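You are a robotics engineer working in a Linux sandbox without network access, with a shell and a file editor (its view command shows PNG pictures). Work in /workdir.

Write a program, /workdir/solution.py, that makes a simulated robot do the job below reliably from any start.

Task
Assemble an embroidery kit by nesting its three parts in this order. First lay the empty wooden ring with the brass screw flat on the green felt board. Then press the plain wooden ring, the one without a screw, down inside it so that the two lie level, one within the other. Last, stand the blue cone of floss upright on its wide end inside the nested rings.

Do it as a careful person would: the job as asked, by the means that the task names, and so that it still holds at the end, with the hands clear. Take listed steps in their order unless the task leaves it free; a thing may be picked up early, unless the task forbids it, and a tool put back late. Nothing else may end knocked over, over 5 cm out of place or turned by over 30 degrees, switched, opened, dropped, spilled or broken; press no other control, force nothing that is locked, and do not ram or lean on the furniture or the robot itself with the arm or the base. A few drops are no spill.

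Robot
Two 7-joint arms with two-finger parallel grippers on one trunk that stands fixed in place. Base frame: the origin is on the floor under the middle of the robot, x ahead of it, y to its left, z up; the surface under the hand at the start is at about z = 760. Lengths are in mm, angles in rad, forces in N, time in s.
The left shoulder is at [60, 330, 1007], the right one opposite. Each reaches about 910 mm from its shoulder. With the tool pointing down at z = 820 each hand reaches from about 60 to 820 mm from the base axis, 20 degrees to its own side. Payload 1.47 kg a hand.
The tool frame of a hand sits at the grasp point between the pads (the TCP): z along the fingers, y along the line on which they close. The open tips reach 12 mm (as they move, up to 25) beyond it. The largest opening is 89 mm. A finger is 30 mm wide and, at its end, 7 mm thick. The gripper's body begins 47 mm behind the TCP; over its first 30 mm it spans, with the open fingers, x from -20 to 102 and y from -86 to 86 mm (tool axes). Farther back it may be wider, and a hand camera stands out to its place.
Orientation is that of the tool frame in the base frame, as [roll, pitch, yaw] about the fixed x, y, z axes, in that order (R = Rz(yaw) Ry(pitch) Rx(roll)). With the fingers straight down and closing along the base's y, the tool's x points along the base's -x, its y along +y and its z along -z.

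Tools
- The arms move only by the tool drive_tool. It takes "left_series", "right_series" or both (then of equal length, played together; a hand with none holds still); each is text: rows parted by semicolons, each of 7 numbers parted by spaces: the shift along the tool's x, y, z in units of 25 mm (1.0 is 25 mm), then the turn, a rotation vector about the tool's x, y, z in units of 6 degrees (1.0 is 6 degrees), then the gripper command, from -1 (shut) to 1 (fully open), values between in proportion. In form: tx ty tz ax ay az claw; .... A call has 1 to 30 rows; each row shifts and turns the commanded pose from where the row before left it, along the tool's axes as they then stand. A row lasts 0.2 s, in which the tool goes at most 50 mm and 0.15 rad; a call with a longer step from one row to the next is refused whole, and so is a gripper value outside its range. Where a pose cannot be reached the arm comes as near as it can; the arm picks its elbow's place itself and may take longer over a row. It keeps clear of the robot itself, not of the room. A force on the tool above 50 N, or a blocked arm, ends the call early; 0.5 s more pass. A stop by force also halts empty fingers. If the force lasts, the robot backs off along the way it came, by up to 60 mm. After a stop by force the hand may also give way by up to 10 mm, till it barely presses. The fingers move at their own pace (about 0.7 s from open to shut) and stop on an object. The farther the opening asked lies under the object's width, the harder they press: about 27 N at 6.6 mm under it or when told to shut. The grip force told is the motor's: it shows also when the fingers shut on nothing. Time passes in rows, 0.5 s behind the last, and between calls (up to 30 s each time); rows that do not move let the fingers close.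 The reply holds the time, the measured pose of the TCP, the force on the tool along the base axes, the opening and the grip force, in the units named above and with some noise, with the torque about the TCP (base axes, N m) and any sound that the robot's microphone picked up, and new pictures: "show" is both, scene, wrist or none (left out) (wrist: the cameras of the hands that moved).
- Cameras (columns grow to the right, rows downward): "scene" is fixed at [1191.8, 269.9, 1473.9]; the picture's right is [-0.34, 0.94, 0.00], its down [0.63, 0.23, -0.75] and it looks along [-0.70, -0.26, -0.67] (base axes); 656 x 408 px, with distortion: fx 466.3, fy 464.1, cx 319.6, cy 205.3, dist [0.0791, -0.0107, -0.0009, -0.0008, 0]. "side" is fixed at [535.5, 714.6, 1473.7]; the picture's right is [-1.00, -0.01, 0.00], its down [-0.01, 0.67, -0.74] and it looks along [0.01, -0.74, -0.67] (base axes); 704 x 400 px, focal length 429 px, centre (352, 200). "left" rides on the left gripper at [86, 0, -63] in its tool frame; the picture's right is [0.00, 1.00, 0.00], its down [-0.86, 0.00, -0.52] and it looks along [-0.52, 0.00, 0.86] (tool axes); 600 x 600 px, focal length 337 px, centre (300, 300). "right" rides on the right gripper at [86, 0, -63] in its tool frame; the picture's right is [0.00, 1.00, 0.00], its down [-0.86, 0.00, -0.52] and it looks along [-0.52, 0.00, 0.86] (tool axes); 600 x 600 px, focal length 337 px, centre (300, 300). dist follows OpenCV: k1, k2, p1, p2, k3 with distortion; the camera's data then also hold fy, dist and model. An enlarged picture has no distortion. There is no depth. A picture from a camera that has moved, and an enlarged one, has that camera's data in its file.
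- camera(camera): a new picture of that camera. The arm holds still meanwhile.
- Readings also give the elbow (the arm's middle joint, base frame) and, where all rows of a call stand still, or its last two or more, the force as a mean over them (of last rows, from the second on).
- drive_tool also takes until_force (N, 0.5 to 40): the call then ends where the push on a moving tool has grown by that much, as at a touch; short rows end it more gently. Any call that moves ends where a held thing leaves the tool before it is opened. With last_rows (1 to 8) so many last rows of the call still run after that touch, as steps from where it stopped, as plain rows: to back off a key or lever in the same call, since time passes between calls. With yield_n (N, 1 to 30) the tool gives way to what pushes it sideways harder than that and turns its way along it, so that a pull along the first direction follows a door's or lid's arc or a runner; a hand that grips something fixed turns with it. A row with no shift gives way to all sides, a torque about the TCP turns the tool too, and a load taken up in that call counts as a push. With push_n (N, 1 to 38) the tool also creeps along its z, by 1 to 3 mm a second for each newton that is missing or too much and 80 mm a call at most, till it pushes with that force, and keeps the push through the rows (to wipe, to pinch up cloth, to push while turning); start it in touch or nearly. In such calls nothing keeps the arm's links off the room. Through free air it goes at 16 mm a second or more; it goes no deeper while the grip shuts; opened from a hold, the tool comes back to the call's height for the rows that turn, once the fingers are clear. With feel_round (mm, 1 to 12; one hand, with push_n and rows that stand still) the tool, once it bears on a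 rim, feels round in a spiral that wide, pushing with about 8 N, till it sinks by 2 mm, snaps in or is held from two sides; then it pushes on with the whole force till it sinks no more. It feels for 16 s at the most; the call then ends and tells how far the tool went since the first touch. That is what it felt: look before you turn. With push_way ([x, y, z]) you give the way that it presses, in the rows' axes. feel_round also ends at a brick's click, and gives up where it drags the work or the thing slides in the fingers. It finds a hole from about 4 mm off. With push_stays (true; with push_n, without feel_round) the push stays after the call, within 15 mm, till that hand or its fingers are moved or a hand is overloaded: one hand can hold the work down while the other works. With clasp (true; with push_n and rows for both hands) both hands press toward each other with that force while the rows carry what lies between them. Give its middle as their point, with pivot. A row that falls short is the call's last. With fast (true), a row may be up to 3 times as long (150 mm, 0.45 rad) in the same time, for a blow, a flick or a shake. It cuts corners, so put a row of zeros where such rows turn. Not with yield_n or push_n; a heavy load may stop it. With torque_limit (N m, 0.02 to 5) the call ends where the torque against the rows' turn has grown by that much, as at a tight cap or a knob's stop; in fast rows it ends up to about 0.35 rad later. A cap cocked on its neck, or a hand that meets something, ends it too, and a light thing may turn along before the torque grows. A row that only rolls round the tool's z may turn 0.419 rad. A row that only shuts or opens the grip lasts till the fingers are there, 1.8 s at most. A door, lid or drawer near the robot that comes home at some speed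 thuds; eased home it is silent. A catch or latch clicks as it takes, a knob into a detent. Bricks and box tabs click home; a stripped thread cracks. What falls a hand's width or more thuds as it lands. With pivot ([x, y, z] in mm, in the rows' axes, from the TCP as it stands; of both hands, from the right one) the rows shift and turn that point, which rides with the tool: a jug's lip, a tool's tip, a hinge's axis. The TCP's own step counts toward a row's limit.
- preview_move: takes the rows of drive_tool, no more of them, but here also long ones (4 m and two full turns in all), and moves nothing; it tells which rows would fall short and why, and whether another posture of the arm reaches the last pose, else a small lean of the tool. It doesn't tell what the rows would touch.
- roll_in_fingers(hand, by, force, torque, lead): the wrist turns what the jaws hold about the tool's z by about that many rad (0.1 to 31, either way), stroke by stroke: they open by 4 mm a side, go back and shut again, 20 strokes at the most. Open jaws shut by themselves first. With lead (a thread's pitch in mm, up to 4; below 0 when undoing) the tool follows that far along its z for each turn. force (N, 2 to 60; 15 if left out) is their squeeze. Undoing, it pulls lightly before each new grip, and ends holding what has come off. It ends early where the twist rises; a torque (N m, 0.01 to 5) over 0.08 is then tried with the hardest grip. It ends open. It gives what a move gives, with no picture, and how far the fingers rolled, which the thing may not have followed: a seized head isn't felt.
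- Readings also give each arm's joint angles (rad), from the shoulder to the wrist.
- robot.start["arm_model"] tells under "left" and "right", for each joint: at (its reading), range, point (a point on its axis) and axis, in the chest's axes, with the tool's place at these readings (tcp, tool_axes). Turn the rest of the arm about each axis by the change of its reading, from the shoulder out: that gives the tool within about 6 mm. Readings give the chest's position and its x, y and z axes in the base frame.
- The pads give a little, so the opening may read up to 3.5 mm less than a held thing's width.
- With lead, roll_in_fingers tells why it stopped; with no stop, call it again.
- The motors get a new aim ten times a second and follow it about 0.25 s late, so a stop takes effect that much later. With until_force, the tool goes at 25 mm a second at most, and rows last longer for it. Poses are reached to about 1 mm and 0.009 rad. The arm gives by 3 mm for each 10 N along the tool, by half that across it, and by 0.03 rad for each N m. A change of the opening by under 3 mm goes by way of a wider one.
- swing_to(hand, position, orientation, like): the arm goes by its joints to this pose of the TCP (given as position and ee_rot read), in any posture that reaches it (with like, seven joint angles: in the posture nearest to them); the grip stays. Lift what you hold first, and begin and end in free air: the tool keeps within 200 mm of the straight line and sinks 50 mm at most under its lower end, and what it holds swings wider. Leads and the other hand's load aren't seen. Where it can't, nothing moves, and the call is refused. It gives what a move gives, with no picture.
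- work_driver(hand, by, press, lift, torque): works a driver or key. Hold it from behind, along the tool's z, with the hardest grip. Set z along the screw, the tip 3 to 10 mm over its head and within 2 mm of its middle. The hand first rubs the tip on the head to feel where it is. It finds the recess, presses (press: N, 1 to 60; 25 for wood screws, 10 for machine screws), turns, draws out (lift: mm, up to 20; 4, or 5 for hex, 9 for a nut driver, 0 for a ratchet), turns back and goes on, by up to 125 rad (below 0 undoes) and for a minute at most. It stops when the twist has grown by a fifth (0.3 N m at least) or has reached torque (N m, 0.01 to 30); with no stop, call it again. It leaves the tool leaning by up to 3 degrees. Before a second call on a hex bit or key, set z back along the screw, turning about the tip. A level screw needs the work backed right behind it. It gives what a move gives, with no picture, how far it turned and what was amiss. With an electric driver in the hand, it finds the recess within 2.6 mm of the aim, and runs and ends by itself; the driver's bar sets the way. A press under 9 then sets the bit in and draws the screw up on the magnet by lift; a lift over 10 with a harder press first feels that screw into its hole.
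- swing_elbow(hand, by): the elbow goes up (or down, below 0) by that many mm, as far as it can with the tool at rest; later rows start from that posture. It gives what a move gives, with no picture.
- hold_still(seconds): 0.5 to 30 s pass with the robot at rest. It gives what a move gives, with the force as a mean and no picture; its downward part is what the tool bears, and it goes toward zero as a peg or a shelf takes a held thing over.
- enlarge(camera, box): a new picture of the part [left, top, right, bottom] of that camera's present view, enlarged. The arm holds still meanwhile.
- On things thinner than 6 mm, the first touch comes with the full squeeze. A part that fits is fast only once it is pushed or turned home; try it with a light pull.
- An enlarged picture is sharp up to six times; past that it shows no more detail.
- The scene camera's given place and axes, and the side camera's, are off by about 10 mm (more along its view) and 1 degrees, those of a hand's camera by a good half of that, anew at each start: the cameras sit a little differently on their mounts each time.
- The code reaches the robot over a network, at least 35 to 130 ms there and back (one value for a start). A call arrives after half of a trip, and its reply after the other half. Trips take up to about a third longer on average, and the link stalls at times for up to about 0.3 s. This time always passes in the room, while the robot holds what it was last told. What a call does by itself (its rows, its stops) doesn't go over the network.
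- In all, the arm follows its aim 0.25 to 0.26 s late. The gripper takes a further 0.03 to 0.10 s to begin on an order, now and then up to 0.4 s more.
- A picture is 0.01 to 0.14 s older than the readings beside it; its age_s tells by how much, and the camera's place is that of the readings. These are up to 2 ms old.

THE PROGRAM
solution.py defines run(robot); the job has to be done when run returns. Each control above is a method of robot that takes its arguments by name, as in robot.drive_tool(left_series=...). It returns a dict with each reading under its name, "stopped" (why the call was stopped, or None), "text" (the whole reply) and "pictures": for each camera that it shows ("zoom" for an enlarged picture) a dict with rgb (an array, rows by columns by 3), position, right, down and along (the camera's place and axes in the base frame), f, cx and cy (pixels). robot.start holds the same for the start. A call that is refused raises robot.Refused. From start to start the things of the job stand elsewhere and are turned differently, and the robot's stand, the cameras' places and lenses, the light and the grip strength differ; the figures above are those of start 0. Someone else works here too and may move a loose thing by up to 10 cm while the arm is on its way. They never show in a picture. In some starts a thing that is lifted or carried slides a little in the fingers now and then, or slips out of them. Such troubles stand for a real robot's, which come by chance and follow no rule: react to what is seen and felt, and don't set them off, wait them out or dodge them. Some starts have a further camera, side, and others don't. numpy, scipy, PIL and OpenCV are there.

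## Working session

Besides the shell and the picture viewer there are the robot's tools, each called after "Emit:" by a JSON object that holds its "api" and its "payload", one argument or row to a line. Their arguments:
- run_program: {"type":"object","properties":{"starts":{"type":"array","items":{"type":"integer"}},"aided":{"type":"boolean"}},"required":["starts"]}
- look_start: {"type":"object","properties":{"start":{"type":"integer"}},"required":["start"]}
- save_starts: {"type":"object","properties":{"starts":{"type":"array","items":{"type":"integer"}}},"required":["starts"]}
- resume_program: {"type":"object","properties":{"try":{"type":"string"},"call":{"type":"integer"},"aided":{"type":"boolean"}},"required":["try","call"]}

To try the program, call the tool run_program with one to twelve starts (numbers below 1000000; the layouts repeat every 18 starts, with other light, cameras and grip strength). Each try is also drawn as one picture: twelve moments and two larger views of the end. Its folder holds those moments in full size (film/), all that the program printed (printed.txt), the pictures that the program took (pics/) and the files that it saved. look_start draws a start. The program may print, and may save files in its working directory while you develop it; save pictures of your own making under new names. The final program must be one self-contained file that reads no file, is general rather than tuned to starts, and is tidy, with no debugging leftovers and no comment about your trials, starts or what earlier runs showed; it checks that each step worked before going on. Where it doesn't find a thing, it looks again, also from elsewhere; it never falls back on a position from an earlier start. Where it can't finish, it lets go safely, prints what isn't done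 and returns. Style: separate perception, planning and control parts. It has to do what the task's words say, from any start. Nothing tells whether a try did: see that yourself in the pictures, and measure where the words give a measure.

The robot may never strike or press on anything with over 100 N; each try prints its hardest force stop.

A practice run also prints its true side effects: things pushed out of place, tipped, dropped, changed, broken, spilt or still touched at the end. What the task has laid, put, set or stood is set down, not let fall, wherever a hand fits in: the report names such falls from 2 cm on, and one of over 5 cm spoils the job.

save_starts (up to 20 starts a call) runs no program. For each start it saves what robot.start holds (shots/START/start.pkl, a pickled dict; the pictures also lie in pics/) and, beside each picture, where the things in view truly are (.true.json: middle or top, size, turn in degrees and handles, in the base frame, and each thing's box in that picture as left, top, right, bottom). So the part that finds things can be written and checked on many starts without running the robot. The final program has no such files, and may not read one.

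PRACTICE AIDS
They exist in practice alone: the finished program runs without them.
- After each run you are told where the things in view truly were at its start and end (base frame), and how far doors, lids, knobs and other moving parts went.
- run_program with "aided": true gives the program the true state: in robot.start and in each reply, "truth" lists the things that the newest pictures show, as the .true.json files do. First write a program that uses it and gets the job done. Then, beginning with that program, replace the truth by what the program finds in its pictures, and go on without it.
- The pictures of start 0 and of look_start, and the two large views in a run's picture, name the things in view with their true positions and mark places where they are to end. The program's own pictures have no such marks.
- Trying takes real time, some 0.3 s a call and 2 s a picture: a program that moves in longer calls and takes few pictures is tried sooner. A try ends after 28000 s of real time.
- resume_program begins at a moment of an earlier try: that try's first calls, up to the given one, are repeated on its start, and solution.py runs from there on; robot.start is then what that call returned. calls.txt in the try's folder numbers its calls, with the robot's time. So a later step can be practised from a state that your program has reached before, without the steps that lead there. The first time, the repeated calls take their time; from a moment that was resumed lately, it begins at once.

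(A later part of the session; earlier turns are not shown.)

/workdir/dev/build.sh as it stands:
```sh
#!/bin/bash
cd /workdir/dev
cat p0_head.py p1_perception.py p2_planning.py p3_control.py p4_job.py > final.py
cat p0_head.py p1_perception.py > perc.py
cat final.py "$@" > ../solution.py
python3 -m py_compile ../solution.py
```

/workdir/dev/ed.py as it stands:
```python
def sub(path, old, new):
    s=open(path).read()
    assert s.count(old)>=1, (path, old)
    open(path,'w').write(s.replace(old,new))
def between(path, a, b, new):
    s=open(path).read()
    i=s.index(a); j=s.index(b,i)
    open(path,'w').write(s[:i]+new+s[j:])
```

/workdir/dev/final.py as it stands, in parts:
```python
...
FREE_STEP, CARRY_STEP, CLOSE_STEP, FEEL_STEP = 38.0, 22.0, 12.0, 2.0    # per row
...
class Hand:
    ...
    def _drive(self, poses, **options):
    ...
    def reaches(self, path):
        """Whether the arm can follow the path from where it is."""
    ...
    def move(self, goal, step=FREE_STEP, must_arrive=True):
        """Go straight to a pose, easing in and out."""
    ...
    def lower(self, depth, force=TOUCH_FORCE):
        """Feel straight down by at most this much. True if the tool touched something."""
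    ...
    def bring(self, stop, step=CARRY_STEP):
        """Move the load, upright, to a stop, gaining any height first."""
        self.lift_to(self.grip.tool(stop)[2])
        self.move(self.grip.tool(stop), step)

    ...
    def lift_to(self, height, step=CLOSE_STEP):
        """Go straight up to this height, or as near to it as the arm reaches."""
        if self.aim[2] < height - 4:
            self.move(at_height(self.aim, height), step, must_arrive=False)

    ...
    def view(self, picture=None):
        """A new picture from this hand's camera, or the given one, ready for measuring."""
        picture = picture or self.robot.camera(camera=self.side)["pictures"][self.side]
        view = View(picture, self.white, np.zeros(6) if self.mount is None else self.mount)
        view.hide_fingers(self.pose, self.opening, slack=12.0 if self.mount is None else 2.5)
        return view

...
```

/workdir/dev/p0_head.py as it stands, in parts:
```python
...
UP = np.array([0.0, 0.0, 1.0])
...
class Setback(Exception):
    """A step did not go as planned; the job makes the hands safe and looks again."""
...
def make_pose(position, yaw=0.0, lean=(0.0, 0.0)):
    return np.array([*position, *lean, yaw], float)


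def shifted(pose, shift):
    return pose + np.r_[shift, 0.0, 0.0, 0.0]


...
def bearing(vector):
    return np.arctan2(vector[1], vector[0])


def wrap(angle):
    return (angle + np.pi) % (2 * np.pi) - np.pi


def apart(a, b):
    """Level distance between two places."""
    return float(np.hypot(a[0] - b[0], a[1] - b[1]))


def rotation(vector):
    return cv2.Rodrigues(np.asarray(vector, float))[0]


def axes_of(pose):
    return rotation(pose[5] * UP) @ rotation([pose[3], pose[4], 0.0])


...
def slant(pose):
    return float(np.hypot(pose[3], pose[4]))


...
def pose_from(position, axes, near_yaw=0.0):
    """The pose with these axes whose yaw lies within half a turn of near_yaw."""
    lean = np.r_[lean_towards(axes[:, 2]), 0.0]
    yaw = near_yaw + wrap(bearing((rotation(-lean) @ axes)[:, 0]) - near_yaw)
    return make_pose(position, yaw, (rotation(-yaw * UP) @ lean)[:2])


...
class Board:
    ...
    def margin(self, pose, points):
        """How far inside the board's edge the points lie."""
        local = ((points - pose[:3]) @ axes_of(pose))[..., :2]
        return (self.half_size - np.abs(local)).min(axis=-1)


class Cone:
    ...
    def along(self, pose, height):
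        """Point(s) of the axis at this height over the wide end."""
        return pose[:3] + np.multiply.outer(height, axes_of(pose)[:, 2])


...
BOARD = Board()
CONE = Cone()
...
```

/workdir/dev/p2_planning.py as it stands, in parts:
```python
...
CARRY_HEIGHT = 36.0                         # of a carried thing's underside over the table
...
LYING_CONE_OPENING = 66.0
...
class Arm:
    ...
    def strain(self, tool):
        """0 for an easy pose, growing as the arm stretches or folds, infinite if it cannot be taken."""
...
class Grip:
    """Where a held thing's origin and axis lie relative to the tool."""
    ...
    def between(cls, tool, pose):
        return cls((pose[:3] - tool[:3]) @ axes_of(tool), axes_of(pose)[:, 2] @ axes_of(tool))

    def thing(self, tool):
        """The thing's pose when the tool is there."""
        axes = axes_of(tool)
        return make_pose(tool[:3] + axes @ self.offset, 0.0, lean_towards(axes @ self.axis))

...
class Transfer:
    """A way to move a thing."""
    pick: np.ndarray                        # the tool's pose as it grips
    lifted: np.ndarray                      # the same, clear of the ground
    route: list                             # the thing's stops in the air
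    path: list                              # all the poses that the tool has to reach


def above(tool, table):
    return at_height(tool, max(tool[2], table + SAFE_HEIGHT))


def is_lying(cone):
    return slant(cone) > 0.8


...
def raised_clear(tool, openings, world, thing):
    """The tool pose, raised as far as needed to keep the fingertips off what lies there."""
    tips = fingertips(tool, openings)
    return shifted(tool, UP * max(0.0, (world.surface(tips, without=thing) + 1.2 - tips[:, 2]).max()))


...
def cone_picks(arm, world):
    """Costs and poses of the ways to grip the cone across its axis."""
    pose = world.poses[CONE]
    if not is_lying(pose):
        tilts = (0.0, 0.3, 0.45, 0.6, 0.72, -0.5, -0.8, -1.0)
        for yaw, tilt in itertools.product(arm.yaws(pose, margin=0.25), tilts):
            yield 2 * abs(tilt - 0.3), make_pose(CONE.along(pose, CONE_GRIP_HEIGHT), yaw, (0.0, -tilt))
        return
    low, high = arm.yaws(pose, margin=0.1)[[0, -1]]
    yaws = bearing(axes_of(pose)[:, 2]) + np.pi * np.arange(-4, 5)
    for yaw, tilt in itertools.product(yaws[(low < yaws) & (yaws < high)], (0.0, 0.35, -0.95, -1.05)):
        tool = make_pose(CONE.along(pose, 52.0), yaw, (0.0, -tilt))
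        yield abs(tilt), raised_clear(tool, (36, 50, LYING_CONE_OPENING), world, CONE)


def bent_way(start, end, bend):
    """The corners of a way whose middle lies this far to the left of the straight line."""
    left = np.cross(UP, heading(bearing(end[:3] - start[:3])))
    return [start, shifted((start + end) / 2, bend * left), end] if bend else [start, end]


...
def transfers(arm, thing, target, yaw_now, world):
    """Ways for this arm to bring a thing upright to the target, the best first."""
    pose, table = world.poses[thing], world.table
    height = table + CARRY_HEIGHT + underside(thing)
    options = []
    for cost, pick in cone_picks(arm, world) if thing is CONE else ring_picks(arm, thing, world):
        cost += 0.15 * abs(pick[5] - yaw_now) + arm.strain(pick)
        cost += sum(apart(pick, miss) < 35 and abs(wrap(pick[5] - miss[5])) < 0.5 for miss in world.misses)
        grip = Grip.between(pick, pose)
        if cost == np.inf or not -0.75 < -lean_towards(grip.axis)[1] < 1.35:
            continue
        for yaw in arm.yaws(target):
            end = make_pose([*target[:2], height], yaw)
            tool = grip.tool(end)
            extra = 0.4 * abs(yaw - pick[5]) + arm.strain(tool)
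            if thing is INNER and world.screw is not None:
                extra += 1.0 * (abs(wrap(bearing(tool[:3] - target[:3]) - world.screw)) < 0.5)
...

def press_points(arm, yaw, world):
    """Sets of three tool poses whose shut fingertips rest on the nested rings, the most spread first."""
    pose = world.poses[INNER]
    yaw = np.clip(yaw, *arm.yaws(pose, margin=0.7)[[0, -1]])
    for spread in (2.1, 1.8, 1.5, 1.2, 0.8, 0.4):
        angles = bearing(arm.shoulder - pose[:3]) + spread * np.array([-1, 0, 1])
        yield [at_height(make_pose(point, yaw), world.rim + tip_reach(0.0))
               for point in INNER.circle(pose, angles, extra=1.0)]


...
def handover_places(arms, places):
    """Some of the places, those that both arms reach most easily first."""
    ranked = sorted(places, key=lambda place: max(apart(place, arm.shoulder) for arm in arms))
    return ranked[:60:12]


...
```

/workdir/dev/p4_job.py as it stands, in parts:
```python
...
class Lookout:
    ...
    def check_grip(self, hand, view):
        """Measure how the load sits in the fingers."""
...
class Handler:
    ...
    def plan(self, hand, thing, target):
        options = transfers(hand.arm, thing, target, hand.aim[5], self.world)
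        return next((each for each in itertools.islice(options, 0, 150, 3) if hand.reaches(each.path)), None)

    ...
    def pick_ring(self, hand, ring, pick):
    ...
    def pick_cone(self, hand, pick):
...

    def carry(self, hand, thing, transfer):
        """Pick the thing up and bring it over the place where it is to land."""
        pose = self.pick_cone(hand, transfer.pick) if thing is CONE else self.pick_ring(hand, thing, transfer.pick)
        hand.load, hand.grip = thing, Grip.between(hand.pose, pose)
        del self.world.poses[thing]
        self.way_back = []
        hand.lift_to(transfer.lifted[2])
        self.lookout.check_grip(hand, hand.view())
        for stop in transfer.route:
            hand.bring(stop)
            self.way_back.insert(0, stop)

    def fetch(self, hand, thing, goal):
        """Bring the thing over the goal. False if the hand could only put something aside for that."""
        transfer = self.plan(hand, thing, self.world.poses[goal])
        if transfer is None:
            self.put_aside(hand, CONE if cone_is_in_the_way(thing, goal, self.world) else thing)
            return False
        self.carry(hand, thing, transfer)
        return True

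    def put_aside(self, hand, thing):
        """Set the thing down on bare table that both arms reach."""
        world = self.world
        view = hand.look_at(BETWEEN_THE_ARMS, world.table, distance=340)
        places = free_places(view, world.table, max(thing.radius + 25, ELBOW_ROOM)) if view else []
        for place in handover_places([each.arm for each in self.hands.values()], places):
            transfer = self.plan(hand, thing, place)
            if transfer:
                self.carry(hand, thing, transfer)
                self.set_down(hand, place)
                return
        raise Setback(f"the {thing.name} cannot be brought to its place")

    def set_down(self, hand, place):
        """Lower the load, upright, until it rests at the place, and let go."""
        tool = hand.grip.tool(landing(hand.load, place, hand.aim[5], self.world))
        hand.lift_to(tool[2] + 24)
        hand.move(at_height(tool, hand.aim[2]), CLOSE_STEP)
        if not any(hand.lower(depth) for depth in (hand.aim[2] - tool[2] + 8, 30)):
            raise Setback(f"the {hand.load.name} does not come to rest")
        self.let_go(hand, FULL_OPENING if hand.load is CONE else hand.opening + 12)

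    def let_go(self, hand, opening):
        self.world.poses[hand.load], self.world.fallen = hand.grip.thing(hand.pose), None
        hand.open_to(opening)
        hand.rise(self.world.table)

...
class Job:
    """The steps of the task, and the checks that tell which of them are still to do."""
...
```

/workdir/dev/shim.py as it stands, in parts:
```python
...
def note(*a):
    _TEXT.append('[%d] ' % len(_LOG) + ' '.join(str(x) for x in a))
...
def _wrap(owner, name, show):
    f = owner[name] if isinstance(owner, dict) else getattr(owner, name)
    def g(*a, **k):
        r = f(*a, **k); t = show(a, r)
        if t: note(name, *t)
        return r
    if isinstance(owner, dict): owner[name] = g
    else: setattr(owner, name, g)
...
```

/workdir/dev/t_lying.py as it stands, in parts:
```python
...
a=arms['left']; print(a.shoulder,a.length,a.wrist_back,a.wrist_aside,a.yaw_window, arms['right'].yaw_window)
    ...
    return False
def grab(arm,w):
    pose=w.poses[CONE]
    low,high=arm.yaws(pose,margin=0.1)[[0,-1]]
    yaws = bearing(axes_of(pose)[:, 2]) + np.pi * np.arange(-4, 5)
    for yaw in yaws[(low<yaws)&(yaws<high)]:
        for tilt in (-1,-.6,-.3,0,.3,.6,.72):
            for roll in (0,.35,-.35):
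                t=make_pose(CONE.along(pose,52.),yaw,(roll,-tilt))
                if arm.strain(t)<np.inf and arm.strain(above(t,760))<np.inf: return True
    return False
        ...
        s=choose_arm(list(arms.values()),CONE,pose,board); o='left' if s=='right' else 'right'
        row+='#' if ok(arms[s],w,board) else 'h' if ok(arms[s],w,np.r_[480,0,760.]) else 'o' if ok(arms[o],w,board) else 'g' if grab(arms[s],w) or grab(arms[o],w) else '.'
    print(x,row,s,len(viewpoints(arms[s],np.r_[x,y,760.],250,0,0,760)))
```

```bash
cd /workdir/dev; cat > e4.py <<'EOF'
from ed import *
between('p2_planning.py','''    low, high = arm.yaws(pose, margin=0.1)[[0, -1]]''','def bent_way','''    axis = axes_of(pose)[:, 2]
    low, high = arm.yaws(pose, margin=0.1)[[0, -1]]
    yaws = bearing(axis) + np.pi * np.arange(-4, 5)
    leans = [*itertools.product((0.35, -0.95, -1.05), [0.0]), *itertools.product((0.0, -0.5), (0.0, 0.35, -0.35))]
    for yaw, (tilt, roll) in itertools.product(yaws[(low < yaws) & (yaws < high)], leans):
        axes = rotation(roll * axis) @ axes_of(make_pose(np.zeros(3), yaw, (0.0, -tilt)))
        tool = pose_from(CONE.along(pose, 52.0), axes, yaw)
        yield abs(tilt) + 2 * abs(roll), raised_clear(tool, (36, 50, LYING_CONE_OPENING), world, CONE)


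def pick_cost(arm, pick, world):
    """What a pick costs for straining the arm, and for being like those that have failed."""
    return arm.strain(pick) + sum(apart(pick, miss) < 35 and abs(wrap(pick[5] - miss[5])) < 0.5
                                  for miss in world.misses)


''')
sub('p2_planning.py','''        cost += 0.15 * abs(pick[5] - yaw_now) + arm.strain(pick)
        cost += sum(apart(pick, miss) < 35 and abs(wrap(pick[5] - miss[5])) < 0.5 for miss in world.misses)
''','''        cost += 0.15 * abs(pick[5] - yaw_now) + pick_cost(arm, pick, world)
''')
sub('p2_planning.py','''def press_points(''','''def lying_transfers(arm, target, world):
    """Ways for this arm to bring the lying cone to the target without standing it up, the best first."""
    options = [(cost + pick_cost(arm, pick, world), pick) for cost, pick in cone_picks(arm, world)]
    for cost, pick in sorted(options, key=lambda option: option[0]):
        turn = bearing(target[:3] - arm.shoulder) - bearing(pick[:3] - arm.shoulder)
        place = make_pose([*target[:2], pick[2]], pick[5] + turn, pick[3:5])
        lifted, over = (shifted(tool, CARRY_HEIGHT * UP) for tool in (pick, place))
        if cost < np.inf:
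            yield Transfer(pick, lifted, [over], [above(pick, world.table), pick, lifted, over, place])


def press_points(''')
sub('p2_planning.py',"# the thing's stops in the air","# the stops in the air")
between('p4_job.py','    def carry(self','    def fetch(','''    def pick_up(self, hand, thing, transfer):
        pose = self.pick_cone(hand, transfer.pick) if thing is CONE else self.pick_ring(hand, thing, transfer.pick)
        hand.load, hand.grip = thing, Grip.between(hand.pose, pose)
        del self.world.poses[thing]
        self.way_back = []
        hand.lift_to(transfer.lifted[2])
        self.lookout.check_grip(hand, hand.view())

    def carry(self, hand, thing, transfer):
        """Pick the thing up and bring it over the place where it is to land."""
        self.pick_up(hand, thing, transfer)
        for stop in transfer.route:
            hand.bring(stop)
            self.way_back.insert(0, stop)

''')
between('p4_job.py','        for place in handover_places(','    def set_down','''        places = handover_places([each.arm for each in self.hands.values()], places)
        for place in places:
            transfer = self.plan(hand, thing, place)
            if transfer:
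                self.carry(hand, thing, transfer)
                self.set_down(hand, place)
                return
        if not (thing is CONE and places and self.move_lying_cone(hand, places[0])):
            raise Setback(f"the {thing.name} cannot be brought to its place")

    def move_lying_cone(self, hand, place):
        """Bring a cone that lies too far off to be stood up to the place. False if that cannot be done."""
        options = lying_transfers(hand.arm, place, self.world) if is_lying(self.world.poses[CONE]) else []
        transfer = next((each for each in options if hand.reaches(each.path)), None)
        if transfer is None:
            return False
        self.pick_up(hand, CONE, transfer)
        hand.move(transfer.route[-1], CARRY_STEP)
        hand.lower(CARRY_HEIGHT + 20)
        self.let_go(hand, LYING_CONE_OPENING)
        return True

''')
EOF
python3 e4.py; cat > inj_far.py <<'EOF'

# ---- injected far cone topples (dev only) ----
_rng = np.random.default_rng()
_left = [2]
_stand = Job.stand_cone
def _stand2(self, hand):
    w = self.world
    if _left[0] > 0 and not is_lying(w.poses[CONE]):
        for _ in range(60):
            p = np.array([_rng.uniform(660, 760), np.sign(hand.arm.shoulder[1]) * _rng.uniform(0, 330), w.table])
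            if BOARD.margin(w.poses[BOARD], p) > -70 or KDTree(w.clutter[:, :2]).query(p[:2])[0] < 60: continue
            t = self.handler.plan(hand, CONE, p)
            if not t: continue
            _left[0] -= 1
            self.handler.carry(hand, CONE, t)
            for _ in range(12):
                tool = hand.aim.copy(); a = _rng.uniform(0, 2 * np.pi)
                tool[3:5] += 0.75 * np.array([np.cos(a), np.sin(a)]); tool[2] -= 12
                if slant(tool) < 1.0 and tool[4] > -0.8 and hand.reaches([tool]): hand.move(tool); break
            note('INJECT drop', hand.pose)
            hand.claw = 1.0; hand._drive([hand.aim] * 6); hand.opening = 0.0
            raise Setback('injected drop')
    _stand(self, hand)
Job.stand_cone = _stand2
_wrap(globals(), 'find_cone', lambda a, r: ('none',) if r is None else ('%.2f' % r[0], r[1], 'mid', CONE.along(r[1], 48.)))
_wrap(Handler, 'move_lying_cone', lambda a, r: (r,))
_wrap(Handler, 'pick_cone', lambda a, r: (a[2],))
ATTEMPTS = 16
EOF
cat >> shim.py <<'EOF'
_wrap(globals(), 'ranked_bends', lambda a, r: (a[0].name, a[1][:2], a[2][:2], r))
EOF
./build.sh shim.py inj_far.py; awk 'length>115' p?_*.py; sed -i "s/^def grab(arm,w):/def grab(arm,w):\n    return any(arm.strain(t.path[0])<np.inf and max(map(arm.strain,t.path))<np.inf for t in lying_transfers(arm,np.r_[430,0,760.],w))/; s/grab(arms\[s\],w) or grab(arms\[o\],w)/grab(arms[s],w)/; s/'o' if ok(arms\[o\],w,board) else //" t_lying.py; python3 t_lying.py
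```

```text
[  59.966  329.888 1007.1  ] 648.8389661075742 246.98990375413422 76.21826820258987 [-5.80492162  0.30373838] [-6.18197799 -0.07331799]
y 0
400 ################ right 104
450 ################ right 104
500 ################ right 104
550 ################ right 104
600 gggg############ right 104
650 ggggg#######gggg right 104
700 gggggg#####ggggg left 76
750 ggggggg###gggggg left 76
800 ggggg.g###g.gggg left 48
850 .g......g......g left 46
900 ................ left 20
y -150
400 ################ right 104
450 ################ right 104
500 ################ right 104
550 ################ right 104
600 ################ right 104
650 ggg############# right 104
700 gggg##########gg right 104
750 gggggg#######ggg right 76
800 gggggg######gggg right 76
850 gggg..g####g..gg right 48
900 gg......gg...... right 38
y -300
400 ################ right 104
450 ################ right 104
500 ################ right 104
550 ################ right 104
600 ################ right 104
650 ################ right 104
700 ggg###########gg right 104
750 gggg#########ggg right 91
800 ggggg#######gggg right 76
850 gggg.g#####g.ggg right 48
900 gg.....gggg....g right 48
y 300
400 ################ left 104
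450 ################ left 104
500 ################ left 104
550 ################ left 104
600 ################ left 104
650 #############hh# left 104
700 ggg##########hgg left 104
750 gggg########hggg left 91
800 ggggg#######gggg left 76
850 gggg.g#####g.ggg left 48
900 gg....ggggg....g left 48
```

Emit:
{"api": "run_program", "payload": {
  "starts": [404,0,3,12,5,16]
}}

```text
start 404: the program ran to its end; ended at 410 s after 210 calls; force stops 0; side effects: none; picture: runs/039_start404/film.png
truly, at the start (base frame, mm): outer hoop ring middle [447.0, 260.0, 765.0], turned -142.0 degrees; felt bead board middle [708.0, -92.0, 764.0], turned 94.0 degrees; inner hoop ring middle [456.0, -334.0, 765.0], turned -113.0 degrees; outer ring top [472.0, 285.0, 760.0], turned -142.0 degrees; floss cone middle [665.0, 233.0, 808.0], turned 94.0 degrees; outer ring half middle [506.0, 311.0, 765.0], turned to 0.0 degrees (shut 0.0, open 3.0); outer ring screw middle [512.0, 221.0, 765.0], turned to 0.0 degrees (shut 0.0, open 2880.0); practice hoop middle [740.0, -298.0, 765.0], turned -70.0 degrees; tiger embroidery hoop middle [814.0, 101.0, 767.0], turned -90.0 degrees; linen cloth middle [786.0, 134.0, 764.0]; practice hoop screw middle [817.0, -277.0, 765.0], turned to 0.0 degrees (shut -360.0, open 0.0); parked thread middle [844.0, 67.0, 770.0]; linen square middle [780.0, 595.0, 773.0]; wool pressing mat middle [775.0, 600.0, 766.0], turned -89.0 degrees; butter floss skein middle [842.0, 254.0, 766.0], turned -90.0 degrees; hoop thumb screw middle [871.0, 125.0, 769.0], turned to -0.0 degrees (shut -360.0, open 360.0)
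truly, at the end (base frame, mm): outer hoop ring middle [683.0, -116.0, 773.0], turned -145.0 degrees; felt bead board middle [708.0, -92.0, 764.0], turned 94.0 degrees; inner hoop ring middle [708.0, -92.0, 773.0], turned -115.0 degrees; outer ring top [709.0, -92.0, 768.0], turned -145.0 degrees; floss cone middle [710.0, -89.0, 816.0], turned 62.0 degrees; winder crank middle [684.0, -680.0, 823.0], turned to 0.0 degrees (shut 0.0, open 360.0)
truly, parts that move: outer ring half turns from 0 (shut) to 3 (open) degrees: 0 at the start, 0 to 0 on the way, 0 at the end; outer ring screw turns from 0 (shut) to 2880 (open) degrees: 0 at the start, 0 to 0 on the way, 0 at the end; practice hoop screw turns from -360 (shut) to 0 (open) degrees: 0 at the start, 0 to 0 on the way, 0 at the end; hoop thumb screw turns from -360 (shut) to 360 (open) degrees: -0 at the start, -0 to -0 on the way, -0 at the end; winder crank turns from 0 (shut) to 360 (open) degrees: 0 at the start, 0 to 0 on the way, 0 at the end; winder chuck turns from 0 (shut) to 360 (open) degrees: 0 at the start, 0 to 0 on the way, 0 at the end
Setback: injected drop
Setback: injected drop
Setback: the blue cone has left the fingers
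The kit is assembled.

start 0: the program ran to its end; ended at 392 s after 204 calls; force stops 0; side effects: none; picture: runs/039_start0/film.png
truly, at the start (base frame, mm): outer hoop ring middle [548.0, 253.0, 765.0], turned -90.0 degrees; felt bead board middle [566.0, 9.0, 764.0], turned 16.0 degrees; inner hoop ring middle [503.0, -310.0, 765.0], turned -10.0 degrees; outer ring top [543.0, 288.0, 760.0], turned -90.0 degrees; floss cone middle [775.0, 360.0, 808.0], turned 7.0 degrees; outer ring half middle [543.0, 331.0, 765.0], turned to 0.0 degrees (shut 0.0, open 3.0); outer ring screw middle [618.0, 281.0, 765.0], turned to 0.0 degrees (shut 0.0, open 2880.0); practice hoop middle [790.0, -248.0, 765.0], turned -70.0 degrees
truly, at the end (base frame, mm): outer hoop ring middle [568.0, -26.0, 773.0], turned -94.0 degrees; felt bead board middle [566.0, 9.0, 764.0], turned 16.0 degrees; inner hoop ring middle [566.0, 8.0, 773.0], turned -13.0 degrees; outer ring top [566.0, 9.0, 768.0], turned -94.0 degrees; floss cone middle [568.0, 9.0, 816.0], turned -25.0 degrees
truly, parts that move: outer ring half turns from 0 (shut) to 3 (open) degrees: 0 at the start, 0 to 0 on the way, 0 at the end; outer ring screw turns from 0 (shut) to 2880 (open) degrees: 0 at the start, 0 to 0 on the way, 0 at the end; practice hoop screw turns from -360 (shut) to 0 (open) degrees: 0 at the start, 0 to 0 on the way, 0 at the end; hoop thumb screw turns from -360 (shut) to 360 (open) degrees: -0 at the start, -0 to -0 on the way, -0 at the end; winder chuck turns from 0 (shut) to 360 (open) degrees: 0 at the start, 0 to 0 on the way, 0 at the end; winder crank turns from 0 (shut) to 360 (open) degrees: 0 at the start, 0 to 0 on the way, 0 at the end
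Setback: injected drop
Setback: injected drop
The kit is assembled.

start 3: the program ran to its end; ended at 389 s after 205 calls; force stops 0; side effects: none; picture: runs/039_start3/film.png
truly, at the start (base frame, mm): outer hoop ring middle [435.0, 75.0, 765.0], turned 162.0 degrees; felt bead board middle [447.0, -216.0, 764.0], turned -5.0 degrees; inner hoop ring middle [497.0, -490.0, 765.0], turned -121.0 degrees; outer ring top [470.0, 69.0, 760.0], turned 162.0 degrees; floss cone middle [663.0, 313.0, 808.0], turned 6.0 degrees; outer ring half middle [511.0, 56.0, 765.0], turned to 0.0 degrees (shut 0.0, open 3.0); outer ring screw middle [440.0, 0.0, 765.0], turned to 0.0 degrees (shut 0.0, open 2880.0)
truly, at the end (base frame, mm): outer hoop ring middle [413.0, -210.0, 773.0], turned 162.0 degrees; felt bead board middle [447.0, -216.0, 764.0], turned -5.0 degrees; inner hoop ring middle [447.0, -216.0, 773.0], turned -118.0 degrees; outer ring top [448.0, -216.0, 768.0], turned 162.0 degrees; floss cone middle [448.0, -214.0, 816.0], turned 1.0 degrees; outer ring screw middle [418.0, -285.0, 773.0], turned to 0.0 degrees (shut 0.0, open 2880.0)
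truly, parts that move: outer ring half turns from 0 (shut) to 3 (open) degrees: 0 at the start, 0 to 0 on the way, 0 at the end; outer ring screw turns from 0 (shut) to 2880 (open) degrees: 0 at the start, 0 to 0 on the way, 0 at the end; practice hoop screw turns from -360 (shut) to 0 (open) degrees: 0 at the start, 0 to 0 on the way, 0 at the end; hoop thumb screw turns from -360 (shut) to 360 (open) degrees: -0 at the start, -0 to -0 on the way, -0 at the end; winder chuck turns from 0 (shut) to 360 (open) degrees: 0 at the start, 0 to 0 on the way, 0 at the end; winder crank turns from 0 (shut) to 360 (open) degrees: 0 at the start, 0 to 0 on the way, 0 at the end
Setback: the ring with the screw has left the fingers
Setback: the right hand did not arrive: stopped in row 1 (right hand): the held thing left the tool; the commanded pose is now the measured one
Setback: injected drop
Setback: injected drop
The kit is assembled.

start 12: the program ran to its end; ended at 388 s after 199 calls; force stops 0; side effects: none; picture: runs/039_start12/film.png
truly, at the start (base frame, mm): outer hoop ring middle [594.0, 168.0, 765.0], turned -99.0 degrees; felt bead board middle [510.0, -58.0, 764.0], turned 9.0 degrees; inner hoop ring middle [435.0, -528.0, 765.0], turned 91.0 degrees; outer ring top [595.0, 203.0, 760.0], turned -99.0 degrees; floss cone middle [706.0, 297.0, 808.0], turned 93.0 degrees; outer ring half middle [602.0, 246.0, 765.0], turned to 0.0 degrees (shut 0.0, open 3.0); outer ring screw middle [668.0, 184.0, 765.0], turned to 0.0 degrees (shut 0.0, open 2880.0); practice hoop middle [740.0, -348.0, 765.0], turned -70.0 degrees; linen cloth middle [786.0, 84.0, 764.0]; tiger embroidery hoop middle [814.0, 51.0, 767.0], turned -90.0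 degrees
truly, at the end (base frame, mm): outer hoop ring middle [507.0, -94.0, 773.0], turned -105.0 degrees; felt bead board middle [510.0, -58.0, 764.0], turned 9.0 degrees; inner hoop ring middle [511.0, -59.0, 773.0], turned 94.0 degrees; outer ring top [511.0, -59.0, 768.0], turned -105.0 degrees; floss cone middle [511.0, -56.0, 816.0], turned 95.0 degrees
truly, parts that move: outer ring half turns from 0 (shut) to 3 (open) degrees: 0 at the start, 0 to 0 on the way, 0 at the end; outer ring screw turns from 0 (shut) to 2880 (open) degrees: 0 at the start, 0 to 0 on the way, 0 at the end; hoop thumb screw turns from -360 (shut) to 360 (open) degrees: -0 at the start, -0 to -0 on the way, -0 at the end; winder chuck turns from 0 (shut) to 360 (open) degrees: 0 at the start, 0 to 0 on the way, 0 at the end; winder crank turns from 0 (shut) to 360 (open) degrees: 0 at the start, 0 to 0 on the way, 0 at the end
Setback: the ring with the screw has left the fingers
Setback: the left hand did not arrive: stopped in row 1 (left hand): the held thing left the tool; the commanded pose is now the measured one
Setback: injected drop
Setback: the blue cone has left the fingers
The kit is assembled.

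start 5: the program ran to its end; ended at 582 s after 325 calls; force stops 0; side effects: cone blue tipped; picture: runs/039_start5/film.png
truly, at the start (base frame, mm): outer hoop ring middle [430.0, 170.0, 765.0], turned -22.0 degrees; felt bead board middle [570.0, -20.0, 764.0], turned -90.0 degrees; inner hoop ring middle [403.0, -379.0, 765.0], turned -128.0 degrees; outer ring top [396.0, 179.0, 760.0], turned -22.0 degrees; floss cone middle [684.0, 371.0, 808.0], turned 25.0 degrees; outer ring screw middle [430.0, 246.0, 765.0], turned to 0.0 degrees (shut 0.0, open 2880.0); outer ring half middle [356.0, 195.0, 765.0], turned to 0.0 degrees (shut 0.0, open 3.0)
truly, at the end (base frame, mm): outer hoop ring middle [604.0, -30.0, 773.0], turned -25.0 degrees; felt bead board middle [570.0, -20.0, 764.0], turned -90.0 degrees; inner hoop ring middle [571.0, -20.0, 773.0], turned -134.0 degrees; outer ring top [571.0, -19.0, 768.0], turned -25.0 degrees; floss cone middle [809.0, -338.0, 780.0], turned 64.0 degrees; winder crank middle [634.0, -630.0, 823.0], turned to 0.0 degrees (shut 0.0, open 360.0); winder chuck middle [665.0, -530.0, 806.0], turned to 0.0 degrees (shut 0.0, open 360.0); floss cone middle [665.0, -420.0, 824.0], turned -90.0 degrees
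truly, parts that move: outer ring screw turns from 0 (shut) to 2880 (open) degrees: 0 at the start, 0 to 0 on the way, 0 at the end; outer ring half turns from 0 (shut) to 3 (open) degrees: 0 at the start, 0 to 0 on the way, 0 at the end; winder crank turns from 0 (shut) to 360 (open) degrees: 0 at the start, 0 to 0 on the way, 0 at the end; winder chuck turns from 0 (shut) to 360 (open) degrees: 0 at the start, 0 to 0 on the way, 0 at the end; hoop thumb screw turns from -360 (shut) to 360 (open) degrees: -0 at the start, -0 to -0 on the way, -0 at the end; practice hoop screw turns from -360 (shut) to 0 (open) degrees: 0 at the start, 0 to 0 on the way, 0 at the end; bobbin box lid turns from 0 (shut) to 100 (open) degrees: -0 at the start, -0 to -0 on the way, -0 at the end
Setback: injected drop
Setback: injected drop
Setback: the blue cone is no longer where it was
Setback: the blue cone is no longer where it was
Setback: the blue cone is no longer where it was
Setback: the blue cone is no longer where it was
Setback: the blue cone is no longer where it was
Setback: the blue cone is no longer where it was
Setback: the blue cone is no longer where it was
Setback: the blue cone is no longer where it was
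Setback: the blue cone is no longer where it was
Setback: the blue cone is no longer where it was
Setback: the blue cone is no longer where it was
Not done, or not seen to be done: stand the cone inside the rings

start 16: the program ran to its end; ended at 409 s after 224 calls; force stops 0; side effects: none; picture: runs/039_start16/film.png
truly, at the start (base frame, mm): outer hoop ring middle [633.0, 168.0, 765.0], turned -75.0 degrees; felt bead board middle [548.0, 7.0, 764.0], turned -92.0 degrees; inner hoop ring middle [493.0, -386.0, 765.0], turned -17.0 degrees; outer ring top [619.0, 201.0, 760.0], turned -75.0 degrees; floss cone middle [780.0, 401.0, 808.0], turned -112.0 degrees; outer ring half middle [607.0, 243.0, 765.0], turned to 0.0 degrees (shut 0.0, open 3.0); outer ring screw middle [693.0, 214.0, 765.0], turned to 0.0 degrees (shut 0.0, open 2880.0)
truly, at the end (base frame, mm): outer hoop ring middle [567.0, -17.0, 773.0], turned -71.0 degrees; felt bead board middle [548.0, 7.0, 764.0], turned -92.0 degrees; inner hoop ring middle [551.0, 16.0, 773.0], turned -12.0 degrees; outer ring top [551.0, 15.0, 768.0], turned -71.0 degrees; floss cone middle [553.0, 16.0, 816.0], turned -113.0 degrees
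truly, parts that move: outer ring half turns from 0 (shut) to 3 (open) degrees: 0 at the start, 0 to 0 on the way, 0 at the end; outer ring screw turns from 0 (shut) to 2880 (open) degrees: 0 at the start, 0 to 0 on the way, 0 at the end; hoop thumb screw turns from -360 (shut) to 360 (open) degrees: -0 at the start, -0 to -0 on the way, -0 at the end; practice hoop screw turns from -360 (shut) to 0 (open) degrees: 0 at the start, 0 to 0 on the way, 0 at the end; winder chuck turns from 0 (shut) to 360 (open) degrees: 0 at the start, 0 to 0 on the way, 0 at the end; winder crank turns from 0 (shut) to 360 (open) degrees: 0 at the start, 0 to 0 on the way, 0 at the end
Setback: the ring with the screw is no longer where it was
Setback: the plain ring is not where the fingers should hold it
Setback: the plain ring is not where the fingers should hold it
Setback: injected drop
Setback: the blue cone has left the fingers
The kit is assembled.
```

```bash
cd /workdir/runs; for s in 404 0 3 12 5 16; do echo "=== $s"; grep -E "ranked_bends|INJECT|move_lying|pick_cone|Setback|cpu" 039_start$s/notes.txt | cut -c1-170 | head -26; done; grep -n -A22 "INJECT" 039_start5/notes.txt | tail -24 | cut -c1-220
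```

```text
=== 404
[36] ranked_bends ring with the screw [473.03 284.4 ] [708.4 -92.1] [-120.0, -60.0, 0.0, 60.0, 120.0]
[59] ranked_bends plain ring [ 455.75 -334.76] [708.6  -92.39] [60.0, 120.0, 0.0, -60.0, -120.0]
[102] ranked_bends blue cone [666.13 235.13] [756.08 265.8 ] [120.0, -60.0, 0.0, 60.0, -120.0]
[108] pick_cone [666.13 235.13 824.     0.    -0.3   -0.63]
[117] INJECT drop [757.9  264.7  877.6    0.63  -0.71  -0.51]
[118] Setback: injected drop
[133] ranked_bends blue cone [799.98 289.56] [688.44 210.  ] [-120.0, -60.0, 0.0, 60.0, 120.0]
[139] pick_cone [799.98 289.56 824.     0.    -0.45  -0.32]
[148] INJECT drop [689.5  208.2  865.2    0.49   0.11  -0.61]
[149] Setback: injected drop
[167] ranked_bends blue cone [666.06 253.96] [709.08 -92.33] [-60.0, -120.0, 0.0, 60.0, 120.0]
[173] pick_cone [666.06 253.96 824.     0.    -0.72  -1.02]
[178] Setback: the blue cone has left the fingers
[188] ranked_bends blue cone [626.79  68.59] [708.67 -92.  ] [0.0, -60.0, -120.0, 60.0, 120.0]
[194] pick_cone [626.79  68.59 824.     0.    -0.3   -5.2 ]
[210] cpu 55
=== 0
[25] ranked_bends ring with the screw [543.67 288.59] [566.44   9.29] [120.0, 0.0, 60.0, -60.0, -120.0]
[58] ranked_bends plain ring [ 502.99 -310.48] [566.42   9.58] [-120.0, -60.0, 0.0, 60.0, 120.0]
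[100] ranked_bends blue cone [775.61 359.63] [695.83 113.98] [-60.0, -120.0, 0.0, 60.0, 120.0]
[106] pick_cone [775.61 359.63 823.8    0.    -0.3    0.09]
[115] INJECT drop [694.   113.7  849.     0.68  -0.63   0.07]
[116] Setback: injected drop
[132] ranked_bends blue cone [707.72 146.38] [680.27 286.43] [120.0, 60.0, 0.0, -60.0, -120.0]
[138] pick_cone [707.72 146.38 823.8    0.    -0.3    0.81]
[149] INJECT drop [680.1  285.7  849.6   -0.29   0.39   0.72]
[150] Setback: injected drop
[163] ranked_bends blue cone [671.83 274.15] [566.87   9.39] [0.0, -60.0, 60.0, -120.0, 120.0]
[166] ranked_bends blue cone [671.83 274.15] [ 496. -172.] [0.0, -60.0, 60.0, 120.0, -120.0]
[166] ranked_bends blue cone [671.83 274.15] [ 512. -188.] [0.0, -60.0, 60.0, 120.0, -120.0]
[166] ranked_bends blue cone [671.83 274.15] [ 544. -180.] [0.0, -60.0, 60.0, -120.0, 120.0]
[166] ranked_bends blue cone [671.83 274.15] [ 528. -204.] [0.0, -60.0, 60.0, 120.0, -120.0]
[166] ranked_bends blue cone [671.83 274.15] [552. 196.] [120.0, -120.0, 60.0, 0.0, -60.0]
[172] pick_cone [697.26 318.4  785.12   0.     0.     1.05]
[178] move_lying_cone True
[182] ranked_bends blue cone [ 443.39 -194.17] [566.87   9.39] [-120.0, 0.0, -60.0, 60.0, 120.0]
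[188] pick_cone [ 493.49 -180.3   788.8    -0.     -0.35   -2.87]
[204] cpu 54
=== 3
[36] ranked_bends ring with the screw [469.74  68.59] [ 446.62 -217.1 ] [120.0, 60.0, 0.0, -60.0, -120.0]
[47] Setback: the ring with the screw has left the fingers
[48] Setback: the right hand did not arrive: stopped in row 1 (right hand): the held thing left the tool; the commanded pose is now the measured one
[60] ranked_bends ring with the screw [568.64 -71.45] [ 446.68 -215.95] [-60.0, -120.0, 0.0, 120.0, 60.0]
[83] ranked_bends plain ring [ 496.68 -490.16] [ 447.   -216.37] [-120.0, -60.0, 0.0, 60.0, 120.0]
[125] ranked_bends blue cone [663.46 311.65] [679.26 207.94] [-60.0, -120.0, 0.0, 60.0, 120.0]
[131] pick_cone [663.46 311.65 824.     0.    -0.3    1.49]
[138] INJECT drop [679.2  206.4  848.8   -0.74  -0.31   1.41]
[139] Setback: injected drop
[154] ranked_bends blue cone [706.78 199.45] [712.31 231.83] [0.0, 60.0, 120.0, -60.0, -120.0]
[160] pick_cone [706.78 199.45 824.     0.    -0.3    0.91]
[166] INJECT drop [711.2  230.5  849.    -0.74  -0.28   0.87]
[167] Setback: injected drop
[182] ranked_bends blue cone [731.94 208.61] [ 447.16 -216.36] [-120.0, 0.0, -60.0, 60.0, 120.0]
[188] pick_cone [731.94 208.61 824.     0.    -0.3    0.1 ]
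[205] cpu 59
=== 12
[35] ranked_bends ring with the screw [594.74 202.66] [509.83 -58.36] [120.0, 60.0, -60.0, 0.0, -120.0]
[43] Setback: the ring with the screw has left the fingers
[44] Setback: the left hand did not arrive: stopped in row 1 (left hand): the held thing left the tool; the commanded pose is now the measured one
[56] ranked_bends ring with the screw [590.08 200.99] [510.37 -57.63] [120.0, 0.0, 60.0, -60.0, -120.0]
[80] ranked_bends plain ring [ 435.46 -527.86] [511.09 -59.26] [-120.0, -60.0, 0.0, 60.0, 120.0]
[123] ranked_bends blue cone [705.71 295.56] [682.03 143.93] [0.0, -60.0, 60.0, -120.0, 120.0]
[129] pick_cone [705.71 295.56 823.8    0.    -0.3    1.05]
[136] INJECT drop [681.7  143.4  847.4   -0.6    0.15   0.92]
[137] Setback: injected drop
[155] ranked_bends blue cone [688.65 102.76] [700.99 328.67] [120.0, 60.0, 0.0, -60.0, -120.0]
[161] pick_cone [688.65 102.76 823.8    0.    -0.3    0.75]
[167] Setback: the blue cone has left the fingers
[178] ranked_bends blue cone [583.32 222.17] [511.33 -58.34] [0.0, 60.0, -60.0, -120.0, 120.0]
[184] pick_cone [583.32 222.17 823.8    0.    -0.3    1.31]
[199] cpu 58
=== 5
[36] ranked_bends ring with the screw [396.81 178.63] [569.8 -19.6] [120.0, -120.0, -60.0, 60.0, 0.0]
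[59] ranked_bends plain ring [ 403.56 -379.35] [570.8  -19.51] [0.0, 60.0, -60.0, 120.0, -120.0]
[100] ranked_bends blue cone [684.08 370.85] [755.45   4.89] [-120.0, 120.0, 60.0, 0.0, -60.0]
[106] pick_cone [684.08 370.85 823.8    0.    -0.6   -0.06]
[117] INJECT drop [754.6    6.2  852.    -0.72  -0.46  -0.22]
[118] Setback: injected drop
[136] ranked_bends blue cone [740.73 -23.54] [ 732.06 -272.36] [120.0, 60.0, 0.0, -120.0, -60.0]
[142] pick_cone [740.73 -23.54 823.8    0.    -0.45  -5.49]
[151] INJECT drop [ 733.   -271.4   848.6    -0.73   -0.27   -5.48]
[152] Setback: injected drop
[168] ranked_bends blue cone [ 776.66 -314.52] [571.44 -19.3 ] [-120.0, 60.0, 120.0, -60.0, 0.0]
[171] ranked_bends blue cone [ 776.66 -314.52] [400.  -4.] [0.0, 60.0, 120.0, -60.0, -120.0]
[171] ranked_bends blue cone [ 776.66 -314.52] [400. -52.] [0.0, 60.0, -60.0, 120.0, -120.0]
[171] ranked_bends blue cone [ 776.66 -314.52] [408.  92.] [60.0, 0.0, 120.0, -120.0, -60.0]
[171] ranked_bends blue cone [ 776.66 -314.52] [424. 116.] [60.0, 120.0, 0.0, -120.0, -60.0]
[171] ranked_bends blue cone [ 776.66 -314.52] [440. 124.] [60.0, 120.0, 0.0, -120.0, -60.0]
[174] Setback: the blue cone is no longer where it was
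[183] ranked_bends blue cone [ 767.97 -312.27] [570.98 -19.15] [-120.0, 60.0, 120.0, 0.0, -60.0]
[186] ranked_bends blue cone [ 767.97 -312.27] [400.  -4.] [0.0, 60.0, 120.0, -60.0, -120.0]
[186] ranked_bends blue cone [ 767.97 -312.27] [400. -52.] [0.0, 60.0, 120.0, -60.0, -120.0]
[186] ranked_bends blue cone [ 767.97 -312.27] [408.  92.] [60.0, 0.0, 120.0, -60.0, -120.0]
[186] ranked_bends blue cone [ 767.97 -312.27] [400. 124.] [60.0, 120.0, 0.0, -60.0, -120.0]
[186] ranked_bends blue cone [ 767.97 -312.27] [416. 132.] [60.0, 120.0, 0.0, -60.0, -120.0]
[189] Setback: the blue cone is no longer where it was
[198] ranked_bends blue cone [ 768.68 -311.59] [571.14 -19.4 ] [-120.0, 60.0, 0.0, 120.0, -60.0]
[201] ranked_bends blue cone [ 768.68 -311.59] [400.  -4.] [0.0, 60.0, -60.0, 120.0, -120.0]
=== 16
[25] ranked_bends ring with the screw [619.34 200.79] [548.5    6.94] [120.0, 60.0, 0.0, -60.0, -120.0]
[29] Setback: the ring with the screw is no longer where it was
[42] ranked_bends ring with the screw [626.81 259.37] [548.58   6.91] [60.0, 0.0, -60.0, 120.0, -120.0]
[75] ranked_bends plain ring [ 493.22 -387.08] [548.13   7.45] [-120.0, -60.0, 0.0, 60.0, 120.0]
[90] Setback: the plain ring is not where the fingers should hold it
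[92] Setback: the plain ring is not where the fingers should hold it
[105] ranked_bends plain ring [552.91  15.2 ] [548.    13.79] [0.0, 60.0, -60.0, 120.0, -120.0]
[145] ranked_bends blue cone [779.73 400.43] [739.28 192.95] [0.0, -60.0, -120.0, 60.0, 120.0]
[151] pick_cone [779.73 400.43 824.     0.    -0.3    0.25]
[164] INJECT drop [739.5  193.5  849.2   -0.69  -0.     0.3 ]
[165] Setback: injected drop
[181] ranked_bends blue cone [735.59 156.17] [669.29 324.12] [120.0, 60.0, -60.0, -120.0, 0.0]
[187] pick_cone [735.59 156.17 824.     0.    -0.3    0.32]
[193] Setback: the blue cone has left the fingers
[203] ranked_bends blue cone [615.2  247.19] [551.99  14.71] [120.0, 60.0, -60.0, 0.0, -120.0]
[209] pick_cone [615.2  247.19 824.     0.    -0.3    0.42]
[224] cpu 63
72-[149]   preview right hand would fall short: row 1 (row 1: the arm is stretched; short by 2.0 mm and 0.122 rad; no clear posture reaches the last pose from here; it does with the tool tu
73:[151] INJECT drop [ 733.   -271.4   848.6    -0.73   -0.27   -5.48]
74-[152] Setback: injected drop
75-[156] find_cone none
76-[156] survey felt  ['felt (570.7 -20.2 759.8 s0.000)', 'ring (571.4 -19.3 773.8 s0.004)', 'plain(571.2 -19.9 774.0 s0.009)'] screw 66 {}
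77-[159] find_cone none
78-[159] survey blue  ['felt (570.7 -20.2 759.8 s0.000)', 'ring (571.4 -19.3 773.8 s0.004)', 'plain(571.2 -19.9 774.0 s0.009)'] screw 66 {}
79-[162] find_cone 1.97 [ 774.46 -319.07  776.98    0.      1.91    5.46] mid [ 805.21 -352.36  761.16]
80-[162] find_cone none
81-[165] find_cone 1.39 [ 777.15 -311.6   778.87    0.      1.69    5.75] mid [ 818.14 -335.87  772.97]
82-[165] survey blue  ['blue (777.1 -311.6 778.9 s1.694)', 'felt (570.7 -20.2 759.8 s0.000)', 'ring (571.4 -19.3 773.8 s0.004)', 'plain(571.2 -19.9 774.0 s0.009)'] screw 66 {}
83-[168] find_cone 1.45 [ 776.66 -314.52  779.28    0.      1.71    5.76] mid [ 817.8  -338.32  772.56]
84-[168] survey blue  ['blue (776.7 -314.5 779.3 s1.711)', 'felt (570.7 -20.2 759.8 s0.000)', 'ring (571.4 -19.3 773.8 s0.004)', 'plain(571.2 -19.9 774.0 s0.009)'] screw 66 {}
85-[168] ranked_bends blue cone [ 776.66 -314.52] [571.44 -19.3 ] [-120.0, 60.0, 120.0, -60.0, 0.0]
86-[168] plan right blue cone None
87-[171] ranked_bends blue cone [ 776.66 -314.52] [400.  -4.] [0.0, 60.0, 120.0, -60.0, -120.0]
88-[171] plan right blue cone None
89-[171] ranked_bends blue cone [ 776.66 -314.52] [400. -52.] [0.0, 60.0, -60.0, 120.0, -120.0]
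90-[171] plan right blue cone None
91-[171] ranked_bends blue cone [ 776.66 -314.52] [408.  92.] [60.0, 0.0, 120.0, -120.0, -60.0]
92-[171] plan right blue cone None
93-[171] ranked_bends blue cone [ 776.66 -314.52] [424. 116.] [60.0, 120.0, 0.0, -120.0, -60.0]
94-[171] plan right blue cone None
95-[171] ranked_bends blue cone [ 776.66 -314.52] [440. 124.] [60.0, 120.0, 0.0, -120.0, -60.0]
```

```bash
cd /workdir/runs; grep -n -B7 -A3 "not where the fingers" 039_start16/notes.txt | cut -c1-300; cat ../dev/sheet.py
```

```text
35-[75] find_cone none
36-[75] survey plain ['plain(493.2 -387.1 765.0 s0.007)', 'felt (548.4 5.9 760.0 s0.000)', 'ring (548.1 7.5 774.2 s0.009)', 'blue (780.2 400.1 760.0 s0.000)'] screw 16 {}
37-[75] ranked_bends plain ring [ 493.22 -387.08] [548.13   7.45] [-120.0, -60.0, 0.0, 60.0, 120.0]
38-[76] plan right plain ring (array([ 431.33, -376.66,  789.94,    0.01,    0.  ,   -1.74]), 3, array([487.02,  21.02, 798.35,  -0.  ,   0.  ,  -1.79]))
39-[81] lower right False [ 432.1 -376.7  790.1] tips 764.9
40-[82] open_to right 6.1
41-[84] check_grip (494.2 -388.3 801.9 s0.001) off [  1.12  62.53 -24.82] axis [0. 0. 1.] gap 6.1
42:[90] Setback: the plain ring is not where the fingers should hold it
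43:[92] Setback: the plain ring is not where the fingers should hold it
44-[93] lower right True [487.7  22.1 803.9] tips 779.2
45-[99] find_cone none
46-[99] survey felt  ['felt (548.6 6.8 760.0 s0.000)', 'ring (547.9 13.7 773.4 s0.010)', 'plain(552.8 14.9 782.7 s0.137)', 'blue (780.2 400.1 760.0 s0.000)'] screw None {}
import sys,pickle,numpy as np,cv2
from PIL import Image
start,log=pickle.load(open(sys.argv[1]+'/log.pkl','rb'))
ims=[]
for k in map(int,sys.argv[2:]):
    n,kw,r=log[k]; p=list(r['pictures'].values())[0]
    im=np.zeros((600,600,3),np.uint8); a=p['rgb'][:600,:600]; im[:a.shape[0],:a.shape[1]]=a
    cv2.putText(im,str(k),(5,25),0,0.8,(255,0,0),2); ims.append(im)
while len(ims)%3 and len(ims)>3: ims.append(np.zeros_like(ims[0]))
Image.fromarray(np.vstack([np.hstack(ims[i:i+3]) for i in range(0,len(ims),3)])).save('/tmp/sheet.png')
```

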